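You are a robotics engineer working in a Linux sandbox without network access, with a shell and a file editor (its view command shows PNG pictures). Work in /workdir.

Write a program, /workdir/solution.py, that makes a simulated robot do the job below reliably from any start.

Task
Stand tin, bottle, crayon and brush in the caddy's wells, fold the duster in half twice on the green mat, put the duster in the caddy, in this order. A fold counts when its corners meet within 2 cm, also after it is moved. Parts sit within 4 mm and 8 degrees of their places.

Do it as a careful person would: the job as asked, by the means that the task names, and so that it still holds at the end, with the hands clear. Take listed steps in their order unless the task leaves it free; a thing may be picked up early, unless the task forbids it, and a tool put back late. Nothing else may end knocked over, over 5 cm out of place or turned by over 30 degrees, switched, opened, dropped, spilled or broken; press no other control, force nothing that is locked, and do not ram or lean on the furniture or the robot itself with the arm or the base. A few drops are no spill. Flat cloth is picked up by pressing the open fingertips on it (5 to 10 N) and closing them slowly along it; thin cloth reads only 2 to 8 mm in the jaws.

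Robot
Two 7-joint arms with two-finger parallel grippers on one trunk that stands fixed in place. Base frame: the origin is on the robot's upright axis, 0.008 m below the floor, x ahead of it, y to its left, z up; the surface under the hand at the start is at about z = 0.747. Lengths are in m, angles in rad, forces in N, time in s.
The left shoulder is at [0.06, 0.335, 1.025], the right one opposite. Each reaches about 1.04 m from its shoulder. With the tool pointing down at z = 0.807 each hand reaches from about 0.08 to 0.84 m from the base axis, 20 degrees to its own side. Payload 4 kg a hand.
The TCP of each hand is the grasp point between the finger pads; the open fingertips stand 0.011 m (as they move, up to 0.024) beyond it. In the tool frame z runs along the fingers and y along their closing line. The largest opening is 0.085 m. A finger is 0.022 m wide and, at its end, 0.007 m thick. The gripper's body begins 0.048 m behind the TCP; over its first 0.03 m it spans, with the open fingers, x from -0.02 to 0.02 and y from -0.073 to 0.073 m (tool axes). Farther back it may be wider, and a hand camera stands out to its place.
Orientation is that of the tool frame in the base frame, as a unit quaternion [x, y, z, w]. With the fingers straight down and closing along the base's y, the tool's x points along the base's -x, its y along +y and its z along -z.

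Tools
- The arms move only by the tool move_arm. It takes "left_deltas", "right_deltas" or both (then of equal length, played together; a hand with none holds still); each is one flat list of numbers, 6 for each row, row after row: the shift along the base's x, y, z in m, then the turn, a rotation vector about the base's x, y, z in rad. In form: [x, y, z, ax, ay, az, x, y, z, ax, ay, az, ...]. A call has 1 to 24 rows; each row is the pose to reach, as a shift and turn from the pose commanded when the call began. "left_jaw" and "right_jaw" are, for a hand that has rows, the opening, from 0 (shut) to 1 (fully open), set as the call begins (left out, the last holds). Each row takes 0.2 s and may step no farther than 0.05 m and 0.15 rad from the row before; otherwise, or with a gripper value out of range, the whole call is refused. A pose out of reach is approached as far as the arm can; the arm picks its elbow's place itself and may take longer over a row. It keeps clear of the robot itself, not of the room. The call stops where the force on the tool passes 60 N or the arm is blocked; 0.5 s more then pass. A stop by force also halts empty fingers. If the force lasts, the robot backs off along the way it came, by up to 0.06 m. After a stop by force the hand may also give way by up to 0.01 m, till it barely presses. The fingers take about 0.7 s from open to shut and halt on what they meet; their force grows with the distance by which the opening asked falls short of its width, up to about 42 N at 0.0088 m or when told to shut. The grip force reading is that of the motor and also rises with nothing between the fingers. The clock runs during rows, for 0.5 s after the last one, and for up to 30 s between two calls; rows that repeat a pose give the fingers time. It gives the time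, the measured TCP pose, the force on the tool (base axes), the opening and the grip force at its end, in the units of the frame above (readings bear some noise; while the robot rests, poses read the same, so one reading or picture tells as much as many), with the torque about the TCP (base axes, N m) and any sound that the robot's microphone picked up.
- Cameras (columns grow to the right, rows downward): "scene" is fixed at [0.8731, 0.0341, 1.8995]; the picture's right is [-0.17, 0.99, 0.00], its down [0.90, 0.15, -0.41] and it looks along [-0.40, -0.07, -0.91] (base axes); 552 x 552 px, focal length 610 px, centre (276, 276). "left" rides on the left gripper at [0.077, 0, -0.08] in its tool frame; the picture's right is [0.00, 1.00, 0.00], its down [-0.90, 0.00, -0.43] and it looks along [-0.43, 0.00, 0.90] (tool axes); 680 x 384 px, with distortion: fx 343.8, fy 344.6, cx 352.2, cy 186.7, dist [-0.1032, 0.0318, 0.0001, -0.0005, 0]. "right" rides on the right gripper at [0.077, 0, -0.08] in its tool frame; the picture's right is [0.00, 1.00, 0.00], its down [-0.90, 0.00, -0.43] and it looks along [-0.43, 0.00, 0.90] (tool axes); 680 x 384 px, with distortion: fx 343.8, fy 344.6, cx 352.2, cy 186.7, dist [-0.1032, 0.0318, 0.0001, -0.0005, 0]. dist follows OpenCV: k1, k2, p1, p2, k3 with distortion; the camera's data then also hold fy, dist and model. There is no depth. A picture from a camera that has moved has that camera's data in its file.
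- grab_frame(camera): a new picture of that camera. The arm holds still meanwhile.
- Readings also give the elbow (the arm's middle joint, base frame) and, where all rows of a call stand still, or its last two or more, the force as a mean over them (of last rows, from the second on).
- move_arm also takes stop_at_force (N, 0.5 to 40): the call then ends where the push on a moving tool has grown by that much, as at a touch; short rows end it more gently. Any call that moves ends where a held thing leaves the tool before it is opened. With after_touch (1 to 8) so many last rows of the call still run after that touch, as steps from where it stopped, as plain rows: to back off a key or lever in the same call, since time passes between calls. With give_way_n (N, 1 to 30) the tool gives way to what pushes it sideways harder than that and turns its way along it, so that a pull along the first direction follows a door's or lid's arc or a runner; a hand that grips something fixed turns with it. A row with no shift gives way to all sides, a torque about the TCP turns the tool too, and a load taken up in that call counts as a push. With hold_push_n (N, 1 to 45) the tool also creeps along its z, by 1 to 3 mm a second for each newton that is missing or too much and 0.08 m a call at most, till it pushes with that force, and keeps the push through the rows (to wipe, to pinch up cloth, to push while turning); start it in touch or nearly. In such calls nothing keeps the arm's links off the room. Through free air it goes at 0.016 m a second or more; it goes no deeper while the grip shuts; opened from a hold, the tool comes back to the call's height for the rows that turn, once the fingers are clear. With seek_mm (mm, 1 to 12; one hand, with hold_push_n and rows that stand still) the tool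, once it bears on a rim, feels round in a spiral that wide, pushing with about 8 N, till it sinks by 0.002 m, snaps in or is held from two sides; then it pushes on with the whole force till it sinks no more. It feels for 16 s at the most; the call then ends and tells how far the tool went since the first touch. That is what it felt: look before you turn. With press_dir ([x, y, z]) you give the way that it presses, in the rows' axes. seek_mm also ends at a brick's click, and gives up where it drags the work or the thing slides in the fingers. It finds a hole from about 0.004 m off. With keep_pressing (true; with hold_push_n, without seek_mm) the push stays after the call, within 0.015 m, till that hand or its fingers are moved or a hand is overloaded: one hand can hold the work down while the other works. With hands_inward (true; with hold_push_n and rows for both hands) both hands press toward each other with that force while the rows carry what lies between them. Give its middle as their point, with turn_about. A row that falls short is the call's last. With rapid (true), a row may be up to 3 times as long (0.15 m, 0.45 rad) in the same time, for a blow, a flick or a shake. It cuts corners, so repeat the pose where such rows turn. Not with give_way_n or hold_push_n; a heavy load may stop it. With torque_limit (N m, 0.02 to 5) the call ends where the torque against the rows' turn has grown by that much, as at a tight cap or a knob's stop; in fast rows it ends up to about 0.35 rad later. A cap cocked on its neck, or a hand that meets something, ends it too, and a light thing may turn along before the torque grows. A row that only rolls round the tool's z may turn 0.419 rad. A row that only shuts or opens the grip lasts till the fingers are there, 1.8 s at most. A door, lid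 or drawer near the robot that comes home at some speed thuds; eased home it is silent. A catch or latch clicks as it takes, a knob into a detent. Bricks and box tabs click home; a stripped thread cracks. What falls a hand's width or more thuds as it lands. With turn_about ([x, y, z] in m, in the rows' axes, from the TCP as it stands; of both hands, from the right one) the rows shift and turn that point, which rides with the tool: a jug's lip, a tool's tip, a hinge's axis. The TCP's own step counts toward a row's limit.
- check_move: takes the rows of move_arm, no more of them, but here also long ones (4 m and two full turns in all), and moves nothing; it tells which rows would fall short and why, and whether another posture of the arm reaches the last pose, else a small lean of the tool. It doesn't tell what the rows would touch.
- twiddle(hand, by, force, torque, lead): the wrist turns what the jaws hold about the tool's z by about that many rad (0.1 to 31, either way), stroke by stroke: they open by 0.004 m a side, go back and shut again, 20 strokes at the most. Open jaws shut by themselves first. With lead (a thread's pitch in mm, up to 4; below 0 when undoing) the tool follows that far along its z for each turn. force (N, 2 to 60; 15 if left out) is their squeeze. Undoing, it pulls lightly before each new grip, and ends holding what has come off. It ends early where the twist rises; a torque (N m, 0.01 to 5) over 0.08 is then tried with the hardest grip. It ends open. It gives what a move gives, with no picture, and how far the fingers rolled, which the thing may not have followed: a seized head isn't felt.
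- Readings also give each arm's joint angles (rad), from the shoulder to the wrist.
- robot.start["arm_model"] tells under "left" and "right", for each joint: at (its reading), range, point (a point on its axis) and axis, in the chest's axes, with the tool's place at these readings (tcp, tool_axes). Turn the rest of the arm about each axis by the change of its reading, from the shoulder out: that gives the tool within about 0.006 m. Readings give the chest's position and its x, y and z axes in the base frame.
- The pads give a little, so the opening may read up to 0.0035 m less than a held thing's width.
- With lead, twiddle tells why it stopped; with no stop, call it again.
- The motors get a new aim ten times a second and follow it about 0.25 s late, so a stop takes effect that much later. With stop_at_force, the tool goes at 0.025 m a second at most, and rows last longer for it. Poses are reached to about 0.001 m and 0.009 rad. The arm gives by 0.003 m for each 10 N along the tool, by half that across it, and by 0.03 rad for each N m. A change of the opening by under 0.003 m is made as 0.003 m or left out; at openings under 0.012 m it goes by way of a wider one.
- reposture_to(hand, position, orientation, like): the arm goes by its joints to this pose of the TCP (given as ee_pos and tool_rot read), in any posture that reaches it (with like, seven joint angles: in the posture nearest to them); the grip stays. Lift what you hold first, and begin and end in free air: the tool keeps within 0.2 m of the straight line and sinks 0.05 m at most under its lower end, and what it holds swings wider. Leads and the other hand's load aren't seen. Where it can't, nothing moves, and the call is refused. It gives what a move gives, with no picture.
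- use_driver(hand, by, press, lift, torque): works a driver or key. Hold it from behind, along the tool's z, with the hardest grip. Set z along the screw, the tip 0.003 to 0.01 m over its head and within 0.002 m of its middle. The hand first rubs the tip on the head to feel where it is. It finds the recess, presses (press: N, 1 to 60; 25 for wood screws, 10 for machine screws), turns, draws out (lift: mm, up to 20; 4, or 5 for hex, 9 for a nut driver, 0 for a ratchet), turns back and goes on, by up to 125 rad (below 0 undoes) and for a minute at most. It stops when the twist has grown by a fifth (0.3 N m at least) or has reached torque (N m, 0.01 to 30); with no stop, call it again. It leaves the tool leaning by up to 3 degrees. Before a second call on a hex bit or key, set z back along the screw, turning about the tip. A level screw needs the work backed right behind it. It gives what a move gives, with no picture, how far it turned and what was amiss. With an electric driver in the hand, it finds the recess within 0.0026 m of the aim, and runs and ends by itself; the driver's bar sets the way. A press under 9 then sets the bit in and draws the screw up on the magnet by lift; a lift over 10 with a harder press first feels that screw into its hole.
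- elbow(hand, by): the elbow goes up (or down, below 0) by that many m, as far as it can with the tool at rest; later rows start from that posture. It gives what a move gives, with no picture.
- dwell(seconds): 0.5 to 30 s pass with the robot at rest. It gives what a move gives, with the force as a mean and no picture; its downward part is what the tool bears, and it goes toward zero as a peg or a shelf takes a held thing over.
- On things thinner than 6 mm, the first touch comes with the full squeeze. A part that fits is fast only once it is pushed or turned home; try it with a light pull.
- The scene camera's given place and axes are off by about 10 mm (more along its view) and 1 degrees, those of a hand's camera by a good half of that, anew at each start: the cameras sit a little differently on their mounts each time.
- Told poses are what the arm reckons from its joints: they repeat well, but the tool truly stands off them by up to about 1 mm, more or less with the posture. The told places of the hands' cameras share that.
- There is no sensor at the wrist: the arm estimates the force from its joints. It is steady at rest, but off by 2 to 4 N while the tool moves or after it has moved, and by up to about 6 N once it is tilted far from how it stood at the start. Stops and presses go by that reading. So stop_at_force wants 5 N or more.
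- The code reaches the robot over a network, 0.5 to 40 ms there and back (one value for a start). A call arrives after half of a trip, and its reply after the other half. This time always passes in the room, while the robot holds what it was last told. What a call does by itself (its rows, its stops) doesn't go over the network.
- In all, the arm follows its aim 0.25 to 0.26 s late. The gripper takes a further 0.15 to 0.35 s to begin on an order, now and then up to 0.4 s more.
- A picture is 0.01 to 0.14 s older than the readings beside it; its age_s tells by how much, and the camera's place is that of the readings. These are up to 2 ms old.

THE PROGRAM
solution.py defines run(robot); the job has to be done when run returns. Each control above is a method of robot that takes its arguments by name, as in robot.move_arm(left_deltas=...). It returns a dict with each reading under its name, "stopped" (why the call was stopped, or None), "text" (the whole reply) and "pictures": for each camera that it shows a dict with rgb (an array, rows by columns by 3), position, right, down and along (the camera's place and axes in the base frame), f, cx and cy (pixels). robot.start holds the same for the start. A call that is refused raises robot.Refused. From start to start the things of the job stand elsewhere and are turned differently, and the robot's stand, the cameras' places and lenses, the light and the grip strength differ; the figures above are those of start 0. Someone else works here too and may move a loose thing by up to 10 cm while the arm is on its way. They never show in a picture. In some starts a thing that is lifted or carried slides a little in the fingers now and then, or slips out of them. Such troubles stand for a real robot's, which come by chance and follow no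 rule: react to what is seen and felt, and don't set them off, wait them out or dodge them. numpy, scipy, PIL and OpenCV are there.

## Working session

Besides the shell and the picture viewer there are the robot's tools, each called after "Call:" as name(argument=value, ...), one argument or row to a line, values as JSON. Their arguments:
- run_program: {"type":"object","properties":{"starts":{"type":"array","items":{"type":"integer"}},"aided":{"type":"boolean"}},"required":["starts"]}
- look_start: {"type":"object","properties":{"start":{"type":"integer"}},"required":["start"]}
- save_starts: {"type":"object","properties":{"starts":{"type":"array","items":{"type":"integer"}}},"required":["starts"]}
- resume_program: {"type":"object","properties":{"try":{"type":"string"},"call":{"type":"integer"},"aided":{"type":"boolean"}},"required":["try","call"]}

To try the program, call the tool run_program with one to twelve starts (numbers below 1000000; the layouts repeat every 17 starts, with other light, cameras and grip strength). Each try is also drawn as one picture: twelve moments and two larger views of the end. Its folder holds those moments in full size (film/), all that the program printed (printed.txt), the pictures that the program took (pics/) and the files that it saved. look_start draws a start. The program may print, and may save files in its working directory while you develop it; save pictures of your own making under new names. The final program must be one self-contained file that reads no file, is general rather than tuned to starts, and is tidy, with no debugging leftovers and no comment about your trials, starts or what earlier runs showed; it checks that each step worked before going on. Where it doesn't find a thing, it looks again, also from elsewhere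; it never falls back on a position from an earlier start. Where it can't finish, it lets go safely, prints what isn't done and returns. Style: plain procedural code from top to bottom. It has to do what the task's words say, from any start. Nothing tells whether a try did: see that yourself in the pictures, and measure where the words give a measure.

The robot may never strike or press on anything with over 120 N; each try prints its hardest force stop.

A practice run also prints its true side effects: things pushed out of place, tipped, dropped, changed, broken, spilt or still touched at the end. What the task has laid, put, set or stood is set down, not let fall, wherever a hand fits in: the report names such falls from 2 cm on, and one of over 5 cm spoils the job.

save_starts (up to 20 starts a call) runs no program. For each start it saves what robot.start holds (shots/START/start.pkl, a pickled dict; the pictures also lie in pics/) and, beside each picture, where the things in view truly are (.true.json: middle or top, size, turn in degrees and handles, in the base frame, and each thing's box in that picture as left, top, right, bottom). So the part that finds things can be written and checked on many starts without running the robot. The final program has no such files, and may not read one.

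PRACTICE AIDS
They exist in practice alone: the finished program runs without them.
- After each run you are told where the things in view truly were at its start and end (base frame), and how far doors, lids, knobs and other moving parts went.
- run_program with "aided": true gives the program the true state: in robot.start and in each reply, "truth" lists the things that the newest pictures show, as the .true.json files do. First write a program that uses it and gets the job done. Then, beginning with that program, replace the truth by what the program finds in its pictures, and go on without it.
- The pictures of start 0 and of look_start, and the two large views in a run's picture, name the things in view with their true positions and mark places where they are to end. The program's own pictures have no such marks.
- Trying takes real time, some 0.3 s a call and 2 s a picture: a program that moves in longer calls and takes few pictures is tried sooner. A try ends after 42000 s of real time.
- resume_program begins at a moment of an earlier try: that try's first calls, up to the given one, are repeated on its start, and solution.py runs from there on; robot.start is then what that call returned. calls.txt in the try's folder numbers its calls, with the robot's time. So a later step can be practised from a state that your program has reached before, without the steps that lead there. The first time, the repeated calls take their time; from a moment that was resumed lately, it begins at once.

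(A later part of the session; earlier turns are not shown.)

```bash
cd /workdir && cat dev/g_air.py dev/g_spread.py
```

```text
# ---------------------------------------------------------------- shaking the duster out

def hem_ridges(sight):
    """Places just inside the outline, each with the bearing that leads inward; first those likeliest to be on a bare hem, a little way from a corner."""
    line, choices = sight["line"], []
    shades = [cv2.GaussianBlur(contrast_image(view), (0, 0), 1.0) for view in sight["views"]]
    for i in range(0, len(line), 4):
        middle, along, stray = fit_line(np.take(line, i + np.arange(-13, 14), axis=0, mode="wrap"))
        inward = np.cross(UP, along)
        patch = middle + np.array([a * along + b * inward for a in np.arange(-0.026, 0.027, 0.003) for b in np.arange(0.006, 0.03, 0.003)])
        uneven = np.mean([np.linalg.norm(sample(shade, project(view, patch)).std(0)) for view, shade in zip(sight["views"], shades)])
        nearness = max((np.sqrt(corner["rating"]) * np.interp(np.linalg.norm(middle - corner["tip"]), [0.04, 0.07, 0.11, 0.14], [0, 1, 1, 0])
                        for corner in sight["corners"] if max(unit(middle - corner["tip"]) @ side for side in corner["sides"]) > 0.97), default=0.0)
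        choices.append(((0.1 + nearness) / np.sqrt(1 + (stray / 0.001) ** 2 + (uneven / 4) ** 2), middle + 0.017 * inward, bearing(-inward)))
    return [choice[1:] for choice in sorted(choices, key=lambda choice: -choice[0])]


def side_pose(point, around, distance, dip=0.0):
    """The pose from which the right hand's camera, beneath the hand, looks across at the point from this far and this far around."""
    axes = tool_axes(0.3 * around - np.pi / 2, dip - LEVEL)
    return point - distance * heading(np.pi / 2 + around) + (0.2 * dip - 0.06) * UP - axes @ [0.077, 0, -0.08], axes


def lowest_point(views, centre, half, step):
    """The lowest point of the hanging duster within this box, as all these pictures agree on it; or None."""
    grid = centre + np.stack(np.meshgrid(*[np.arange(-each, each + step / 2, step) for each in half], indexing="ij"), -1)
    solid = np.all([sample(colours(view)["cloth aloft"], project(view, grid)) > 0.1 for view in views], 0)
    points = grid[solid & largest_patch(ndimage.binary_dilation(solid))]
    if len(points) < 50 or points[:, 2].min() < grid[..., 2].min() + step:
        return None
    return points[points[:, 2] < points[:, 2].min() + 0.003].mean(0)


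def take_lowest_corner():
    """Close the right hand on the lowest corner of the duster that hangs from the left. Tells whether it holds it."""
    middle, axes = at_height(fingertips("left"), 0.32), tool_axes(-np.pi / 2, -LEVEL)
    reposture("right", *side_pose(middle, 0.0, 0.34), like=[0.0, 0.6, 0.0, 1.7, -1.4, 1.5, -0.6])
    for spin in (0.0, 0.9, -1.8):
        if not go("right", *side_pose(middle, 0.0, 0.34), JAW) or spin and not carry_cloth(["left"], [(middle, HANG, spin, 0.0)], wait=8):
            return False
        views = [look("right")]
        tip = lowest_point(views, middle, (0.15, 0, 0.16), 0.003)
        show('far', tip)  # DBG
        if tip is None:
            return False
        for around, dip in ((0.55, 0.25), (0.0, 0.6), (-0.55, 0.25)):
            go("right", *side_pose(tip, around, 0.25, dip), wait=2)
            views.append(look("right"))
        for short in (0.07, 0.0):
            tip = lowest_point(views + ([] if short else [look("right")]), tip, (0.09, 0.11, 0.07), 0.002)
            if tip is None or not go("right", *holding_at(tip + (0.015 - short / 3) * UP + (0.035 - short) * axes[:, 2], axes), speed=0.12, wait=2):
                return False
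        look("right"); show('in jaws', tip)  # DBG
        set_jaw("right", 0.03, wait=3)
        look("right"); show('half', tip)  # DBG
        set_jaw("right", 0.0)
        print('ACT', 'c' if holds_cloth("right") else 'o')  # DBG
        if holds_cloth("right"):
            return True
    return False


def holding_at(point, axes):
    """The tool pose that has the shut fingertips at this point."""
    return point - tip_reach(0) * axes[:, 2], axes


def hand_over(top):
    """Raise the right hand's corner to this point, the duster's other end coming down, and let that go. Tells whether the right hand held."""
    upper, lower = fingertips("left"), fingertips("right")
    aside = top + [-0.08, 0.2, -0.16]
    if not move(speed=0.16, wait=1,
                left=[holding_at((upper + aside) / 2 + [-0.06, 0.08, 0], tool_axes(-0.5, 0.7)), holding_at(aside, tool_axes(-1.0, 0.7))],
                right=[holding_at((lower + top) / 2, turn([LEVEL, 0, 0]) @ tool_axes(0.0)), holding_at(top, tool_axes(np.pi / 2, LEVEL))]):
        return False
    set_jaw("left", JAW)
    shift("left", [0.02, 0.05, 0.06])
    return holds_cloth("right")


def run_down_hem():
    """Put the left hand's fingers loosely round the hem under the right hand's corner, slide them down to the next corner and close them.

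    Tells whether both hands hold."""
    def oc(tag):  # DBG
        look("left"); show(tag, None); c = tr('duster', 'own_corners'); p, a = tool_pose("left")  # DBG
        if np.ndim(c): print('      C', mm((c[np.argmax(c[:, 2])] - fingertips("right")) @ tool_pose("right")[1]), 'BD', mm((c[np.argsort(c[:, 2])[1:3]] - fingertips("left")) @ a).tolist())  # DBG
    corner, axes = fingertips("right") + [0, -0.032, 0.017], tool_axes(-np.pi / 2, LEVEL)
    if not move(wait=3, left=[holding_at(corner + [0, 0.12, -0.043], axes)]):
        return False
    if not go("left", *holding_at(corner + [0, 0.017, -0.043], axes), 0.04, speed=0.08, wait=1):
        return False
    oc('round')  # DBG
    set_jaw("left", 0.007)
    if not move(speed=0.07, left=[holding_at(corner + [0, out, -drop], axes) for out, drop in ((0.012, 0.1), (S['v']['off'], SIDE - 0.035))]):
        return False
    set_jaw("left", 0.0)
    oc('shut')  # DBG
    return all(map(holds_cloth, HANDS))


def lay_by_hem():
    """Swing the hem that the hands hold from upright to level, lay the duster out away from the robot, and let go."""
    work, ahead = S["work"], heading(S["work"][2])
    chord, start = fingertips("left") - fingertips("right"), (fingertips("left") + fingertips("right")) / 2
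    steps = [(start + part * (placed(work, [-0.12, 0, 0.42]) - start), part) for part in np.linspace(0, 1, 7)[1:]]
    drops = [(placed(work, [0.15 - back, 0, height]), 1.0) for back, height in ((0.36, 0.34), (0.34, 0.31), (0.25, 0.24), (0.02, 0.03), (0.0, 0.012))]
    for marks in (steps, drops):
        paths = {hand: [] for hand in HANDS}
        for middle, part in marks:
            level = np.cross(UP, ahead) - 0.1 * ahead
            half = np.linalg.norm(chord) / 2 * unit(np.sin(part * np.pi / 2) * level + np.cos(part * np.pi / 2) * unit(chord))
            lean = (LEVEL - 0.7 * part) * np.cross(heading(np.pi / 2 - part * np.pi / 4), UP)
            for hand, axes in (("left", tool_axes(part * work[2] - np.pi / 2, LEVEL * (1 - part))),
                               ("right", turn(lean) @ tool_axes(np.pi / 2 + part * (work[2] - 0.75 * np.pi)))):
                point = middle - SENSE[hand] * half
                paths[hand].append(reaching_pose(hand, point, point[2] - S["table"] - 0.006, axes) if part > 0.6 else holding_at(point, axes))
        if not (move(speed=0.1, wait=2, **paths) and all(map(holds_cloth, HANDS))):
            return
        peek()  # DBG
    release(["left"], 0.05 * ahead)


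def shake_out(spot, ridge):
    """Hang the duster from this place, take its lowest corner and the next one, and lay it out by the hem between them."""
    place = at_height([0.56, max(S["work"][1] - 0.05, 0.1)], 0)
    S['v'] = VARS[S['n'] % len(VARS)]; S['n'] += 1; print('VAR', S['v'])  # DBG
    park("right")
    if (take_cloth({"left": (spot, ridge)}, 0.0, either_way=False) and hang_up(["left"], -wrist_yaw("left"), place, HANG)
            and take_lowest_corner() and hand_over(place + 0.56 * UP) and run_down_hem()):
        print('ACT h')  # DBG
        lay_by_hem()


# ---------------------------------------------------------------- spreading the duster

def corner_toward(sight, out):
    """The corner at which the outline reaches farthest along `out`, or None where it ends blunt."""
    farthest = (sight["line"] @ out).max(initial=-1)
    pointed = [corner for corner in sight["corners"] if corner["pointed"] and corner["tip"] @ out > farthest - 0.008 and corner["inward"] @ out < -0.85]
    return max(pointed, key=lambda corner: corner["rating"], default=None)


def fetch_duster(sight):
    """Lift the duster by any place at which the fingers have room, and lay it on the workplace."""
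    spots = level_grid(sight["line"].mean(0), 0.2, 0.015, 0).reshape(-1, 3)
    border = sight["line"][:, :2].astype(np.float32)
    inside = np.array([cv2.pointPolygonTest(border, (float(x), float(y)), True) for x, y, _ in spots])
    for spot in spots[np.argsort(-inside)[:np.sum(inside > 0.012)]]:
        for hand in sorted(HANDS, key=lambda each: np.linalg.norm(spot - SHOULDER[each])):
            for ridge in bearing(spot - SHOULDER[hand]) + np.array([0, 0.8, -0.8]):
                if ground(spot) < CADDY_TOP and pinch_axes(hand, spot, ridge) is not None:
                    print('   fetch', hand)  # DBG
                    park(other_hand(hand))
                    if take_cloth({hand: (spot, ridge)}, 0.0):
                        direction = heading(S["work"][2] + 0.8)
                        lay_out([hand], 0.0, at_height(S["work"], 0) + 0.19 * direction, direction, 0.28, doubt=0.06, over=0.14)
                    return


def lay_anew(sight, choice):
    """Shake the duster out, lifting it by one of the best places at its edge; where the left hand finds none, fetch it first."""
    ridges = [(spot, ridge) for spot, ridge in hem_ridges(sight) if abs(wrap(ridge - bearing(spot - SHOULDER["left"]) + 0.25)) < 2.6
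              and not ground(spot) and pinch_axes("left", spot, ridge, either_way=False) is not None]
    if len(ridges) > 5:
        shake_out(*ridges[2 * choice])
    else:
        fetch_duster(sight)
    put_down()


def put_down():
    """Lay down what the hands still hold of the duster, let go, and draw the fingers out of it."""
    if all(map(holds_cloth, HANDS)) and fingertips("right")[2] > S["table"] + 0.11:
        set_jaw("left", 0.03)
    holding = [hand for hand in HANDS if holds_cloth(hand)]
    for hand in set(HANDS) - set(holding):
        shift(hand, 0.01 * UP * (fingertips(hand)[2] < S["table"] + 0.06) - 0.07 * tool_pose(hand)[1][:, 2] * [1, 1, 0], speed=0.08)
        if holding:
            park(hand)
    if not holding:
        return
    height = max(fingertips(hand)[2] - S["table"] for hand in holding)
    middle = np.mean([fingertips(hand) for hand in holding], 0)
    if height > 0.11 or ground(middle):
        way = heading(S["work"][2]) * (0.13 if local(S["work"], middle)[0] < 0.06 else -0.13)
        centre = at_height(S["work"], 0)
        carry_cloth(holding, [(middle, np.clip(height, 0.3, 0.45), 0, 0), (centre - way, 0.3, 0, 0), (centre + way, 0.012, 0, 0)], speed=0.15)
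    elif height > 0.02:
        move(speed=0.08, **{hand: [reaching_pose(hand, fingertips(hand), 0.01, tool_pose(hand)[1])] for hand in holding})
    unpinch(holding)


def diagonals(sight):
    """The four directions in which the corners of a nearly open duster should point, anticlockwise."""
    angle = np.radians(cv2.minAreaRect((1000 * sight["line"][:, :2]).astype(np.float32))[2])
    return [heading(angle + np.pi / 4 + quarter * np.pi / 2) for quarter in range(4)]


def dog_ear(sight, out):
    """For the corner of the nearly open duster that should point along `out`: where it is folded, how deep, and the way it unfolds."""
    line = sight["line"]
    line = line[np.linalg.norm(line - line[np.argmax(line @ out)], axis=1) < 0.12]
    frame = [0, 0, bearing(out) - np.pi / 4]
    square = placed(frame, local(frame, line).max(0))
    gaps = np.linalg.norm(line - square, axis=1)
    near = line[gaps < gaps.min() + 0.004].mean(0)
    return near, gaps.min(), unit((square - near) * [1, 1, 0] + 0.01 * out)


def pull_flat(ways):
    """Draw two opposite corners apart, each from a start to an end."""
    ways = dict(zip(hands_for(ways[0][0], ways[1][0]), ways))
    travel_both({hand: touch_pose(hand, ways[hand][0], 0.12) for hand in HANDS}, 0.0)
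    drag(ways)


def spread_duster(centre, anew):
    """Get the duster to lie open and flat on the mat; with `anew` it is laid out at least once. Gives its corners, anticlockwise."""
    pulls, misses = 0, 0
    rim = placed(S["caddy"], outline(*CADDY_HALF, 0, 0, 0.01)[0])
    for round_ in range(ROUNDS):
        if S["now"]["time"] > S.get('limit', 1e9): break  # DBG
        sight = see_duster(centre)
        centre, outs, share = sight["line"].mean(0), diagonals(sight), sight["area"] / SIDE ** 2
        corners = [corner_toward(sight, out) for out in outs]
        ears = [dog_ear(sight, out) for out in outs]
        tips = np.array([corner["tip"] if corner else near + depth * out for corner, (near, depth, out) in zip(corners, ears)])
        folded = [0.0 if corner else ear[1] for corner, ear in zip(corners, ears)]
        sides = np.linalg.norm(tips - np.roll(tips, 1, 0), axis=1)
        spans = np.linalg.norm(tips[:2] - tips[2:], axis=1)
        lenience = 0.002 * min(misses, 6)
        free = sight["clear"].all() and np.linalg.norm(sight["line"][:, None] - rim, axis=-1).min() > 0.03
        nearly = free and not anew and share > 0.82 and max(folded) < 0.012 + lenience
        print('ROUND', round_, S["now"]["time"], 'area %.2f' % share, ''.join(str(int(bool(c))) for c in corners), 'h', mm([end_height(sight["views"], ear[0], out) for ear, out in zip(ears, outs)]), 'depth', mm([e[1] for e in ears]), mm(sides), mm(spans), free, kinks() if share > .8 else '')  # DBG
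        if nearly and share > 0.96 - 4 * lenience and sides.min() > SIDE - 0.008 - lenience and np.ptp(spans) < 0.008 + lenience:
            return tips
        if nearly and pulls < 2:
            ways = [(tip - (0.021 + depth) * out, tips.mean(0) + (SIDE / np.sqrt(2) - 0.019 - depth) * out)
                    for tip, depth, out in zip(tips, folded, outs)]
            for first in np.argsort(spans):
                pull_flat(ways[first::2])
            pulls, misses = pulls + 1, misses + pulls
        else:
            lay_anew(sight, round_ % 3)
            centre, anew, pulls, misses = at_height(S["work"], 0), False, 0, misses + (share > 0.88)
    raise RuntimeError("the duster would not lie flat")
```

```bash
cd /workdir && cat dev/a_motion.py dev/e_sight.py dev/f_cloth.py
```

```text
import cv2
import numpy as np
from scipy import ndimage
from scipy.optimize import least_squares
from scipy.spatial.transform import Rotation

HANDS = ("left", "right")
SHOULDER = {"left": np.array([0.06, 0.335, 1.025]), "right": np.array([0.06, -0.335, 1.025])}
SENSE = {"left": -1.0, "right": 1.0}
UP = np.array([0.0, 0.0, 1.0])
JAW = 0.085
UPPER_ARM, FOREARM, WRIST_BACK = 0.4208, 0.3143, 0.3095

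TABLE_GUESS = 0.745
MAT_HALF = np.array([0.338, 0.42])
CADDY_HALF = np.array([0.114, 0.147])
CADDY_TOP, WELL_FLOOR, TRAY_FLOOR = 0.026, 0.012, 0.005
TRAY, TRAY_HALF = np.array([0.0, -0.033, 0.0]), 0.108
WELL_ROW = 0.114
SIDE = 0.314
PINCH, INSET = 0.034, 0.031
SCOOP, LEVEL = 0.75, 1.55
HANG = 0.66
ROUNDS = 40
PRESS = dict(hold_push_n=7, press_dir=[0, 0, -1])

# well: its place along the caddy's row; rim: that well's outline; core: half the rectangle that the
# profile is swept round; profile: (height, radius, colour of the band that begins there), from the foot up.
THINGS = {
    "tin": dict(well=-0.0797, rim=(0, 0, 0.025), core=(0, 0), profile=[
        (0, 0.0224, "metal"), (0.003, 0.0241, "yellow"), (0.0178, 0.0239, "metal"), (0.0285, 0.0238, "metal")]),
    "bottle": dict(well=-0.0177, rim=(0, 0, 0.018), core=(0, 0), profile=[
        (0, 0.0168, "brown"), (0.0174, 0.0173, "white"), (0.0438, 0.0172, "brown"), (0.052, 0.0166, "brown"),
        (0.062, 0.0075, "brown"), (0.066, 0.010, "black"), (0.078, 0.010, "grey")]),
    "crayon": dict(well=0.0343, rim=(0, 0, 0.010), core=(0, 0), profile=[
        (0, 0.009, "orange"), (0.0169, 0.0093, "white"), (0.0414, 0.0092, "orange"), (0.057, 0.009, "orange"), (0.066, 0.0036, "orange")]),
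    "brush": dict(well=0.0903, rim=(0.013, 0.026, 0), core=(0.022, 0.009), profile=[
        (0, 0.0006, "black"), (0.0173, 0.003, "tan"), (0.032, 0.003, "tan")]),
}

S = {}


def unit(v):
    v = np.asarray(v, float)
    return v / (np.linalg.norm(v, axis=-1, keepdims=True) + 1e-12)


def heading(angle):
    return np.array([np.cos(angle), np.sin(angle), 0.0])


def bearing(v):
    return float(np.arctan2(v[1], v[0]))


def wrap(angle, period=2 * np.pi):
    return (angle + period / 2) % period - period / 2


def turn(vector):
    return Rotation.from_rotvec(vector).as_matrix()


def at_height(point, height):
    return np.array([point[0], point[1], S["table"] + height])


def tool_axes(yaw, lean=0.0, roll=0.0):
    """Tool pointing down with its camera on the side `yaw`; `lean` swings the fingertips to that side."""
    return turn([0, 0, yaw]) @ turn([0, -lean, 0]) @ turn([roll, 0, 0]) @ np.diag([1.0, -1.0, -1.0])


def tip_reach(width):
    """How far the fingertips stand beyond the TCP at this opening."""
    return np.sqrt(0.0575 ** 2 - (width / 2 - 0.0055) ** 2) - 0.033


def tool_pose(hand):
    return np.array(S["now"][hand + "_ee_pos"]), Rotation.from_quat(S["now"][hand + "_tool_rot"]).as_matrix()


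def opening(hand):
    return S["now"][hand + "_gripper_width"]


def split_turn(axes):
    """The yaw of the tool and the swing that takes it out of the vertical."""
    swing = np.cross(-UP, axes[:, 2])
    swing = unit(swing) * np.arctan2(np.linalg.norm(swing), -axes[2, 2])
    return bearing(turn(-swing) @ axes[:, 0]), swing


def wrist_yaw(hand):
    """The tool's yaw, counted on through the turns that the last joint has made."""
    yaw = split_turn(tool_pose(hand)[1])[0]
    joints = S["now"][hand + "_joint angles"]
    rough = bearing(tool_pose(hand)[0] - SHOULDER[hand]) + SENSE[hand] * (joints[6] + 0.25)
    return rough + wrap(yaw - rough)


def is_at(hand, place, axes):
    now, held = tool_pose(hand)
    return np.linalg.norm(now - place) < 0.008 and np.abs(held - axes).max() < 0.05


def waymarks(hand, path):
    """The hand's pose and those of the path as (x, y, z, yaw, swing), the yaw taking the way round that the wrist allows."""
    place, axes = tool_pose(hand)
    marks = [np.r_[place, wrist_yaw(hand), split_turn(axes)[1]]]
    for place, axes in path:
        yaw, swing = split_turn(axes)
        middle = bearing(place - SHOULDER[hand]) + SENSE[hand] * 0.25
        change = wrap(yaw - marks[-1][3])
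        marks.append(np.r_[place, marks[-1][3] + change if abs(change) < 0.3 else middle + wrap(yaw - middle), swing])
    return marks


def pose_at(mark):
    return mark[:3], turn(mark[4:]) @ tool_axes(mark[3])


def move(speed=0.2, jaws=None, wait=0, **named):
    """Take each named hand through its list of (position, axes); other names go to move_arm as they are.

    Tells whether the hands got there."""
    paths = {hand: named.pop(hand) for hand in HANDS if hand in named}
    begin = {hand: tool_pose(hand) for hand in paths}
    keys = {hand: waymarks(hand, path) for hand, path in paths.items()}
    rows = {hand: [] for hand in paths}
    for leg in range(len(next(iter(paths.values())))):
        steps = {hand: keys[hand][leg + 1] - keys[hand][leg] for hand in paths}
        count = max(max(np.linalg.norm(d[:3]) / (0.2 * speed), (abs(d[3]) + np.linalg.norm(d[4:])) / 0.14) for d in steps.values())
        count = max(1, int(np.ceil(count)))
        for hand in paths:
            rows[hand] += [keys[hand][leg] + steps[hand] * i / count for i in range(1, count + 1)]
    for hand in paths:
        rows[hand] += [keys[hand][-1]] * wait
        rows[hand] = [pose_at(mark) for mark in rows[hand]]
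    for first in range(0, len(rows[hand]), 24):
        call = dict(named)
        for hand in paths:
            part = rows[hand][first:first + 24]
            call[hand + "_deltas"] = [float(v) for place, axes in part for v in
                                      np.r_[place - begin[hand][0], Rotation.from_matrix(axes @ begin[hand][1].T).as_rotvec()]]
            begin[hand] = part[-1]
            if jaws and hand in jaws:
                call[hand + "_jaw"] = float(np.clip(jaws[hand] / JAW, 0, 1))
        S["now"] = S["robot"].move_arm(**call)
        trace(paths)  # DBG
        pressing = "hold_push_n" in named
        if S["now"]["stopped"] or not (pressing or all(is_at(hand, *begin[hand]) for hand in paths)):
            [say('  !stop' if S["now"]["stopped"] else '  !short %s' % begin[hand][0].round(3), hand) for hand in paths if (sys._getframe(1).f_code.co_name != 'pinch' if not S["now"]["stopped"] else 'as was asked' not in S["now"]["stopped"])]  # DBG
            return False
    return True


def go(hand, place, axes, width=None, **options):
    return move(jaws=None if width is None else {hand: width}, **{hand: [(place, axes)]}, **options)


def shift(hand, by, **options):
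    place, axes = tool_pose(hand)
    return go(hand, place + by, axes, **options)


def set_jaw(hand, width, wait=4, **options):
    return shift(hand, 0.0, width=width, wait=wait, **options)


def arm_angles(hand, place, axes):
    """The elbow's bend and the wrist's roll, bend and twist at this tool pose, with the elbow up."""
    to_wrist = place - WRIST_BACK * axes[:, 2] - SHOULDER[hand]
    length, out = np.linalg.norm(to_wrist), bearing(to_wrist)
    elbow = np.arccos(np.clip((length ** 2 - UPPER_ARM ** 2 - FOREARM ** 2) / (2 * UPPER_ARM * FOREARM), -1, 1))
    slope = np.arcsin(to_wrist[2] / length) - np.arcsin(UPPER_ARM * np.sin(elbow) / length)
    forearm, side = np.cos(slope) * heading(out) + np.sin(slope) * UP, heading(out + np.pi / 2)
    hinge = unit(np.cross(forearm, axes[:, 2]))
    return (elbow, np.arctan2(np.cross(side, hinge) @ forearm, side @ hinge), np.arccos(forearm @ axes[:, 2]),
            np.arctan2(axes[:, 0] @ hinge, axes[:, 0] @ np.cross(axes[:, 2], hinge)))


def in_reach(hand, place, axes):
    """Whether the arm gets there with its elbow bent and its wrist bent down, off the stops."""
    elbow, roll, bend, _ = arm_angles(hand, place, axes)
    return 0.47 < elbow < 2.3 and abs(roll) < 1.7 and 0.25 < bend < 1.8


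def outward(hand, place, lean):
    """The swing that leans the fingertips away from this hand's shoulder."""
    return turn(lean * np.cross(heading(bearing(place - SHOULDER[hand])), UP))


def reaching(hand, place, axes):
    """These axes, leaned outward or inward as little as lets the arm reach the place."""
    leaned = [outward(hand, place, lean) @ axes for lean in sorted(np.arange(-8, 18) * 0.05, key=abs)]
    return next((each for each in leaned if in_reach(hand, place, each)), axes)


def viewpoint(hand, target, distance, yaw=None, lean=0.0):
    """A tool pose from which the hand's camera sees the target clear of the fingers."""
    yaw = bearing(target - SHOULDER[hand]) if yaw is None else yaw
    for more in sorted(np.arange(-6, 18) * 0.05, key=lambda each: abs(each - lean) + (each > 0.84)):
        axes = outward(hand, target, more) @ tool_axes(yaw)
        place = target - axes @ (np.array([0.077, 0, -0.08]) + distance * unit([-0.33, 0, 0.944]))
        place[2] = max(place[2], S["table"] + 0.135)
        if in_reach(hand, place, axes):
            break
    return place, axes


def is_cramped(hand):
    """Whether the arm has drifted into a posture with its elbow down or its wrist bent over."""
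    joints = S["now"][hand + "_joint angles"]
    return joints[5] < 0.1 or max(abs(joints[2]), abs(joints[4])) > 1.9


def reposture(hand, place, axes, like=None):
    """Go to a pose by the joints, into the posture nearest to `like`, else into that with the elbow up and the wrist bent down."""
    out = bearing(place - SHOULDER[hand])
    like = like or [SENSE[hand] * out, 0.8, 0.0, 1.2, 0.0, 1.1, SENSE[hand] * wrap(split_turn(axes)[0] - out) - 0.25]
    try:
        S["now"] = S["robot"].reposture_to(hand=hand, position=place.tolist(), like=like,
                                           orientation=Rotation.from_matrix(axes).as_quat().tolist())
        say('  !reposture', hand); trace([hand])  # DBG
    except S["robot"].Refused:
        print('  !reposture refused', sys.exc_info()[1])  # DBG
        pass


def travel(hand, place, axes, width=None):
    """Take an empty hand to a pose by a way over all that stands on the mat."""
    now, held = tool_pose(hand)
    clear = S["table"] + 0.135
    if now[2] < clear - 0.005:
        go(hand, at_height(now, 0.135), reaching(hand, at_height(now, 0.135), held))
    over = np.array([place[0], place[1], max(place[2], clear)])
    if is_cramped(hand) or not go(hand, over, axes, width, speed=0.24, wait=1) and not S["now"]["stopped"]:
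        reposture(hand, over + 0.04 * UP, axes)
        return go(hand, place, axes, width, wait=1)
    return is_at(hand, place, axes) or go(hand, place, axes, wait=1)


def travel_both(poses, width):
    """Take both empty hands to their poses at once, so that neither stands in the other's way."""
    low = {hand: at_height(tool_pose(hand)[0], 0.135) for hand in HANDS if tool_pose(hand)[0][2] < S["table"] + 0.13}
    if low:
        move(**{hand: [(place, reaching(hand, place, tool_pose(hand)[1]))] for hand, place in low.items()})
    if any(map(is_cramped, HANDS)) or not move(speed=0.24, jaws={hand: width for hand in HANDS}, wait=1, **{hand: [poses[hand]] for hand in HANDS}):
        park("left")
        for hand in HANDS[::-1]:
            travel(hand, *poses[hand], width)


def settle(hand, place, axes):
    """Bring the hand to a pose close by as exactly as it reads."""
    for _ in range(3):
        go(hand, place, axes, speed=0.08, wait=2)
        if np.linalg.norm((tool_pose(hand)[0] - place)[:2]) < 0.0004:
            break


def park(hand):
    """Put a hand out of the other's way."""
    place, axes = at_height([0.30, -0.56 * SENSE[hand]], 0.32), tool_axes(0.0)
    if not is_at(hand, place, axes):
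        travel(hand, place, axes, JAW)


def other_hand(hand):
    return HANDS[hand == "left"]


# ---------------------------------------------------------------- seeing the duster

def workplace(near):
    """The frame of a square as large as the duster that lies on the mat, clear of the caddy and close to this place."""
    rim = local(S["mat"], placed(S["caddy"], outline(*CADDY_HALF, 0, 0, 0.01)[0]))
    ahead, aside, _ = local(S["mat"], near)
    ahead = max(ahead, -MAT_HALF[0] + 0.055 + SIDE / 2)
    aside = np.clip(aside, rim[:, 1].max() + 0.06 + SIDE / 2, MAT_HALF[1] - 0.04 - SIDE / 2)
    return np.r_[placed(S["mat"], [ahead, aside, 0])[:2], S["mat"][2]]


def duster_outline(views, centre, half):
    """The duster's outline as points 2 mm apart, anticlockwise, and for each whether the mat shows beside it."""
    grid = level_grid(centre, half, 0.001, 0.001)
    cloth, seen = True, False
    for view in views:
        pixels = project(view, grid)
        shows = sample(unhidden(view), pixels) > 0.99
        cloth, seen = cloth & ((sample(colours(view)["cloth"], pixels) > 0.6) | ~shows), seen | shows
    seen &= (np.abs(local(S["mat"], grid)[..., :2]) < MAT_HALF - 0.004).all(-1) | (ground(grid) > 0)
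    patch = largest_patch(cv2.morphologyEx((cloth & seen).astype(np.uint8), cv2.MORPH_OPEN, np.ones((3, 3))))
    if patch.sum() < 800:
        return np.zeros((0, 3)), np.zeros(0, bool)
    column, row = max(cv2.findContours(patch.astype(np.uint8), cv2.RETR_EXTERNAL, cv2.CHAIN_APPROX_NONE)[0], key=len)[:, 0].T
    line = ndimage.gaussian_filter1d(grid[row, column], 1.5, axis=0, mode="wrap")
    run = np.cumsum(np.linalg.norm(line - np.roll(line, 1, 0), axis=1))
    picks = np.searchsorted(run, np.arange(0, run[-1], 0.002))
    return line[picks], cv2.erode(seen.astype(np.uint8), np.ones((5, 5)), borderValue=0)[row, column][picks] > 0


def fit_line(points):
    """A point on the line through these points, its direction along them and how far they stray from it."""
    middle = points.mean(0)
    along = np.linalg.svd(points - middle, full_matrices=False)[2][0]
    along = along * np.sign(along @ (points[-1] - points[0]))
    return middle, along, np.cross(points - middle, along)[:, 2].std()


def find_corners(views, line, clear):
    """The pointed places of an outline, each with its tip, its two sides and how much it looks like a flat corner (0 to 1)."""
    if len(line) < 50:
        return []
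    back, ahead = unit(np.roll(line, 12, 0) - line), unit(np.roll(line, -12, 0) - line)
    angles = np.arctan2(np.cross(ahead, back)[:, 2], (ahead * back).sum(1)) % (2 * np.pi)
    corners = []
    for i in np.flatnonzero((angles < 2.45) & (angles == ndimage.minimum_filter1d(angles, 21, mode="wrap")) & clear):
        arms = [np.take(line, i + way * np.arange(3, min(160, len(line) // 2)), axis=0, mode="wrap") for way in (1, -1)]
        (first, along, stray), (second, other, other_stray) = [fit_line(arm[:17]) for arm in arms]
        angle = np.arctan2(np.cross(along, other)[2], along @ other)
        tip = first + along * np.cross(second - first, other)[2] / max(np.sin(angle), 0.1)
        blunt = np.linalg.norm(tip - line[i])
        tip = tip if blunt < 0.008 else line[i]
        lengths = [next((0.002 * n for n in range(10, len(arm), 3) if fit_line(arm[:n])[2] > 0.0007 + 0.000012 * n), 0.002 * len(arm)) for arm in arms]
        wedge = tip + np.array([a * along + b * other for a in np.arange(0.005, 0.055, 0.0025) for b in np.arange(0.005, 0.06 - a, 0.0025)])
        shades = [sample(cv2.GaussianBlur(contrast_image(view), (0, 0), 1.0), project(view, wedge)) for view in views
                  if sample(unhidden(view), project(view, wedge)).min() > 0.99]
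        uneven = np.mean([np.linalg.norm(shade.std(0)) for shade in shades]) if shades else 3.0
        height = max(end_height(views, tip, -unit(3 * a + b)) for a, b in ((along, other), (other, along)))
        doubt = np.sum(np.square([(angle - np.pi / 2) / 0.15, max(stray, other_stray) / 0.0012, blunt / 0.008, uneven / 4, height / 0.007]))
        corners.append(dict(tip=tip, index=i, sides=(along, other), lengths=lengths, angle=angle, inward=unit(along + other), rating=1 / (1 + doubt),
                            pointed=1.05 < angle < 1.85 and blunt < 0.006))
        corners[-1]["info"] = (np.degrees(angle), 1000 * max(stray, other_stray), 1000 * blunt, uneven, 1000 * height)  # DBG
    return corners


def end_height(views, end, out):
    """How high the duster stands where it ends along `out`, from how differently the two cameras see that end."""
    grid = level_grid(end, 0.04, 0.0005, 0.001)
    reaches, slopes = [], []
    for view in views:
        camera = camera_pose(view)[0]
        patch = largest_patch(sample(colours(view)["cloth"], project(view, grid)) > 0.6)
        reaches.append((grid[patch] @ out).max(initial=end @ out))
        slopes.append((end - camera) @ out / (camera[2] - S["table"]))
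    return (reaches[0] - reaches[-1]) * (slopes[0] - slopes[-1]) / max((slopes[0] - slopes[-1]) ** 2, 0.1)


def read_duster(views, centre, half):
    line, clear = duster_outline(views, centre, half)
    area = np.cross(line, np.roll(line, -1, 0))[:, 2].sum() / 2
    sight = dict(views=views, line=line, clear=clear, area=area, corners=find_corners(views, line, clear))
    sketch(sight, centre, half)  # DBG
    return sight


def overlook(hand, centre):
    """The pose from which the hand's camera looks down on this place from the hand's own side."""
    yaw = S["work"][2] - SENSE[hand] * np.pi / 2
    place = at_height(centre, 0.35) + 0.14 * heading(yaw)
    return place, reaching(hand, place, tool_axes(yaw))


def see_duster(centre):
    """Look down on the duster from both sides, with both hands empty."""
    for _ in range(3):
        travel_both({hand: overlook(hand, centre) for hand in HANDS}, JAW)
        sight = read_duster([look(hand) for hand in HANDS], centre, 0.36)
        if sight["area"] > 0.008 and np.linalg.norm((sight["line"].mean(0) - centre)[:2]) < 0.13:
            S["heap"] = np.zeros((0, 3))
            return sight
        if sight["area"] <= 0.008:
            note_duster(survey("left"))
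        centre = (sight["line"] if sight["area"] > 0.008 else np.vstack([S["heap"], centre])).mean(0)
    raise RuntimeError("the duster was not found")


# ---------------------------------------------------------------- handling cloth

def tip_pose(spot, height, axes, width=0.0):
    """The tool pose whose fingertips are over the spot, their lowest edge at this height."""
    dip = np.abs(axes[2, :2]) @ [0.011, 0.007 + width / 2]
    return at_height(spot, height + dip) - tip_reach(width) * axes[:, 2], axes


def reaching_pose(hand, spot, height, axes, width=0.0):
    """As tip_pose, the tool leaning as far as the arm needs."""
    leaned = [outward(hand, spot, lean) @ axes for lean in sorted(np.arange(-10, 20) * 0.05, key=abs)]
    poses = [tip_pose(spot, height, each, width) for each in leaned]
    return next((pose for pose in poses if in_reach(hand, *pose) and in_reach(hand, pose[0] + 0.03 * UP, pose[1])), poses[0])


def standing(hands, by=0.0):
    return {hand: [(tool_pose(hand)[0] + by, tool_pose(hand)[1])] for hand in hands}


def hands_for(first, second):
    """The hands that reach these two places without crossing."""
    return HANDS if bearing(first + [0.2, 0, 0]) > bearing(second + [0.2, 0, 0]) else HANDS[::-1]


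def level_pose(hand, spot, height, yaw):
    """A tool pose with this yaw that has both fingertips equally high over the spot, or None."""
    poses = [tip_pose(spot, height, tool_axes(yaw, lean)) for lean in sorted(np.arange(-12, 13) * 0.05, key=abs)]
    return next((pose for pose in poses if in_reach(hand, *pose) and in_reach(hand, pose[0] + 0.04 * UP, pose[1])), None)


def pinch_axes(hand, spot, ridge, spin=0.0, either_way=True):
    """Tool axes that pinch a ridge with this bearing at the spot, with wrist room to turn it by `spin`; or None."""
    points, choices = obstacles(None), []
    for yaw in [ridge, ridge + np.pi][:1 + either_way]:
        twist = wrap(yaw - bearing(spot - SHOULDER[hand]))
        twist = max(abs(twist), abs(twist + spin))
        pose = level_pose(hand, spot, 0.0, yaw)
        if pose and clearance(*pose, PINCH + 0.012, points) > 0.003:
            choices.append((0.1 * twist + 3 * max(twist - 2.2, 0) + 0.2 * SENSE[hand] * pose[1][1, 0], pose[1]))
    return min(choices, key=lambda choice: choice[0], default=(0, None))[1]


def fingertips(hand):
    place, axes = tool_pose(hand)
    return place + tip_reach(0) * axes[:, 2]


def holds_cloth(hand):
    return 0.0012 < opening(hand) < 0.02


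def pinch(grips):
    """Press the open fingertips down at each hand's (spot, axes), close them along the cloth and lift a little.

    A hand that comes up empty tries again with a wider opening. Tells whether all hold the cloth."""
    empty = grips
    for width in PINCH + 0.006 * np.arange(3):
        for height, speed in ((0.03, 0.15), (0.0045, 0.05)):
            if not move(speed=speed, jaws=dict.fromkeys(empty, width),
                        **{hand: [tip_pose(spot, height + 2 * ground(spot), axes, width)] for hand, (spot, axes) in empty.items()}):
                return False
        places = {hand: tool_pose(hand)[0] for hand in empty}
        for step in [width] + list(np.arange(width - 0.008, 0.012, -0.008)) + [0.0]:
            move(wait=5 if step in (width, 0.0) else 1, jaws=dict.fromkeys(empty, step), **dict(PRESS, hold_push_n=10),
                 **{hand: [(np.r_[places[hand][:2], tool_pose(hand)[0][2]], grips[hand][1])] for hand in empty})
        move(speed=0.05, wait=1, **standing(empty, 0.018 * UP))
        print('   pinched', mm(width), {hand: (grips[hand][0][:2].round(3).tolist(), opening(hand)) for hand in empty})  # DBG
        empty = {hand: grip for hand, grip in grips.items() if not holds_cloth(hand)}
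        if not empty:
            return True
    return False


def nip_corner(hand, tip, out, along, depth=0.026):
    """Hold the cloth down with one fingertip, this deep inside a corner, and sweep the corner's tip against it with the other."""
    def pose(width, height):
        axes = turn(0.0025 / (width + 0.007) * np.cross(UP, out)) @ tool_axes(bearing(along))
        return tip_pose(tip + (width / 2 - depth) * out, height, axes, width)

    width = depth + 0.01
    if not (travel(hand, *pose(width, 0.025), width) and go(hand, *pose(width, 0.004), speed=0.05)):
        return False
    move(wait=5, **PRESS, **standing([hand]))
    for step in list(np.arange(width - 0.006, 0.008, -0.006)) + [0.0]:
        place, axes = pose(max(step, 0.006), 0)
        go(hand, np.r_[place[:2], tool_pose(hand)[0][2]], axes, step, wait=1 if step else 5, **PRESS)
    return holds_cloth(hand)


def release(hands, stroke=np.zeros(3)):
    """Open the fingers a little, stroke the ridge that they held down along `stroke`, and lift them off the cloth."""
    move(jaws=dict.fromkeys(hands, 0.016), wait=4, **standing(hands, 0.003 * UP))
    move(speed=0.08, **{hand: [reaching_pose(hand, fingertips(hand) + part * stroke, height, tool_pose(hand)[1], 0.016)
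                               for part, height in ((0.3, 0.008), (1, 0.008), (1, 0.05))] for hand in hands})


def unpinch(hands):
    """Open the fingers and draw them out of the cloth."""
    move(wait=4, jaws=dict.fromkeys(hands, 0.024), **standing(hands, 0.004 * UP))
    move(speed=0.08, **{hand: [(place + 0.035 * UP - 0.06 * axes[:, 2] * [1, 1, 0], axes)] for hand in hands for place, axes in [tool_pose(hand)]})


def take_cloth(ridges, spin, either_way=True):
    """Pinch up a ridge at each hand's (spot, bearing), with wrist room to turn it by `spin`. Tells whether the hands hold it."""
    grips = {hand: (spot, pinch_axes(hand, spot, ridge, spin, either_way)) for hand, (spot, ridge) in ridges.items()}
    if any(axes is None for _, axes in grips.values()):
        print('   no axes', ridges)  # DBG
        return False
    poses = {hand: reaching_pose(hand, spot, 0.11, axes) for hand, (spot, axes) in grips.items()}
    if len(poses) > 1:
        travel_both(poses, PINCH)
    for hand, pose in poses.items():
        if not is_at(hand, *pose) and not travel(hand, *pose, PINCH):
            return False
        if abs(S["now"][hand + "_joint angles"][2] - 0.1) > 0.25:
            reposture(hand, *pose)
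    return pinch(grips)


def carry_cloth(hands, steps, slack=0.0, **options):
    """Carry the held cloth through steps of (middle of the grips, height, turn from now, swing). Tells whether the hands held."""
    middle = np.mean([fingertips(hand) for hand in hands], 0)
    paths = {hand: [] for hand in hands}
    for hand in hands:
        for centre, height, spin, swing in steps:
            arm = turn(spin * UP) @ (fingertips(hand) - middle) * [1, 1, 0]
            out = bearing(centre + arm - SHOULDER[hand])
            axes = turn(swing * np.ones(3)) @ tool_axes(np.clip(wrist_yaw(hand) + spin, out - 2.75, out + 2.75))
            paths[hand].append(reaching_pose(hand, centre + arm - slack / 2 * unit(arm), height, axes))
    return move(**paths, **options) and all(map(holds_cloth, hands))


def hang_up(hands, spin, place, height, slack=0.0):
    """Lift the pinched cloth to this height over the place, turning it by `spin`. Tells whether the hands held."""
    middle = np.mean([fingertips(hand) for hand in hands], 0)
    steps = [(middle + part * (place - middle), height, part * spin, 0.0) for part in np.linspace(0, 1, 5)]
    return carry_cloth(hands, steps, slack, speed=0.14, wait=4)


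def lay_out(hands, spin, end, direction, length, doubt=0.02, roll=0.0, floor=0.0, slack=0.0, over=0.0):
    """Lift the pinched cloth `over` higher than it needs to hang free, turn it by `spin`, and draw it down along `direction`.

    It hangs by `length`, or by up to `doubt` less. The middle of the grips comes down at `end`, with the fingertips
    pointing back by `roll`. Tells whether they held."""
    touch, low = length + 0.05 + doubt / 2, length + 0.02 - doubt
    drops = [(end - back * direction, floor + height, 0.0, rolled * roll * np.cross(UP, direction)) for back, height, rolled in (
        (touch + 0.02, length + 0.025, 0), (touch, length + 0.005, 0), (low, low - 0.02, 0),
        (low / 2, low / 2, 0.5), (0.015, 0.025, 0.9), (0, 0.01, 1))]
    return hang_up(hands, spin, drops[0][0], drops[0][1] + over, slack) and carry_cloth(hands, drops, speed=0.1, wait=1)


def touch_pose(hand, spot, height):
    """The tool pose that has the shut fingertips at this height over the spot, with the camera on the hand's own side."""
    return reaching_pose(hand, spot, height, tool_axes(S["work"][2] - SENSE[hand] * np.pi / 2))


def drag(ways):
    """Press the shut fingertips on the cloth and draw it over the mat; `ways` has a start and an end for each hand."""
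    starts = {hand: [touch_pose(hand, way[0], height) for height in (0.05, 0.02, 0.01, 0.004)] for hand, way in ways.items()}
    if move(speed=0.15, jaws=dict.fromkeys(ways, 0.0), **starts):
        move(wait=3, **PRESS, **standing(ways))
        move(speed=0.06, **PRESS, **{hand: [touch_pose(hand, way[1], 0.0015)] for hand, way in ways.items()})
    move(speed=0.12, **standing(ways, 0.045 * UP))
```

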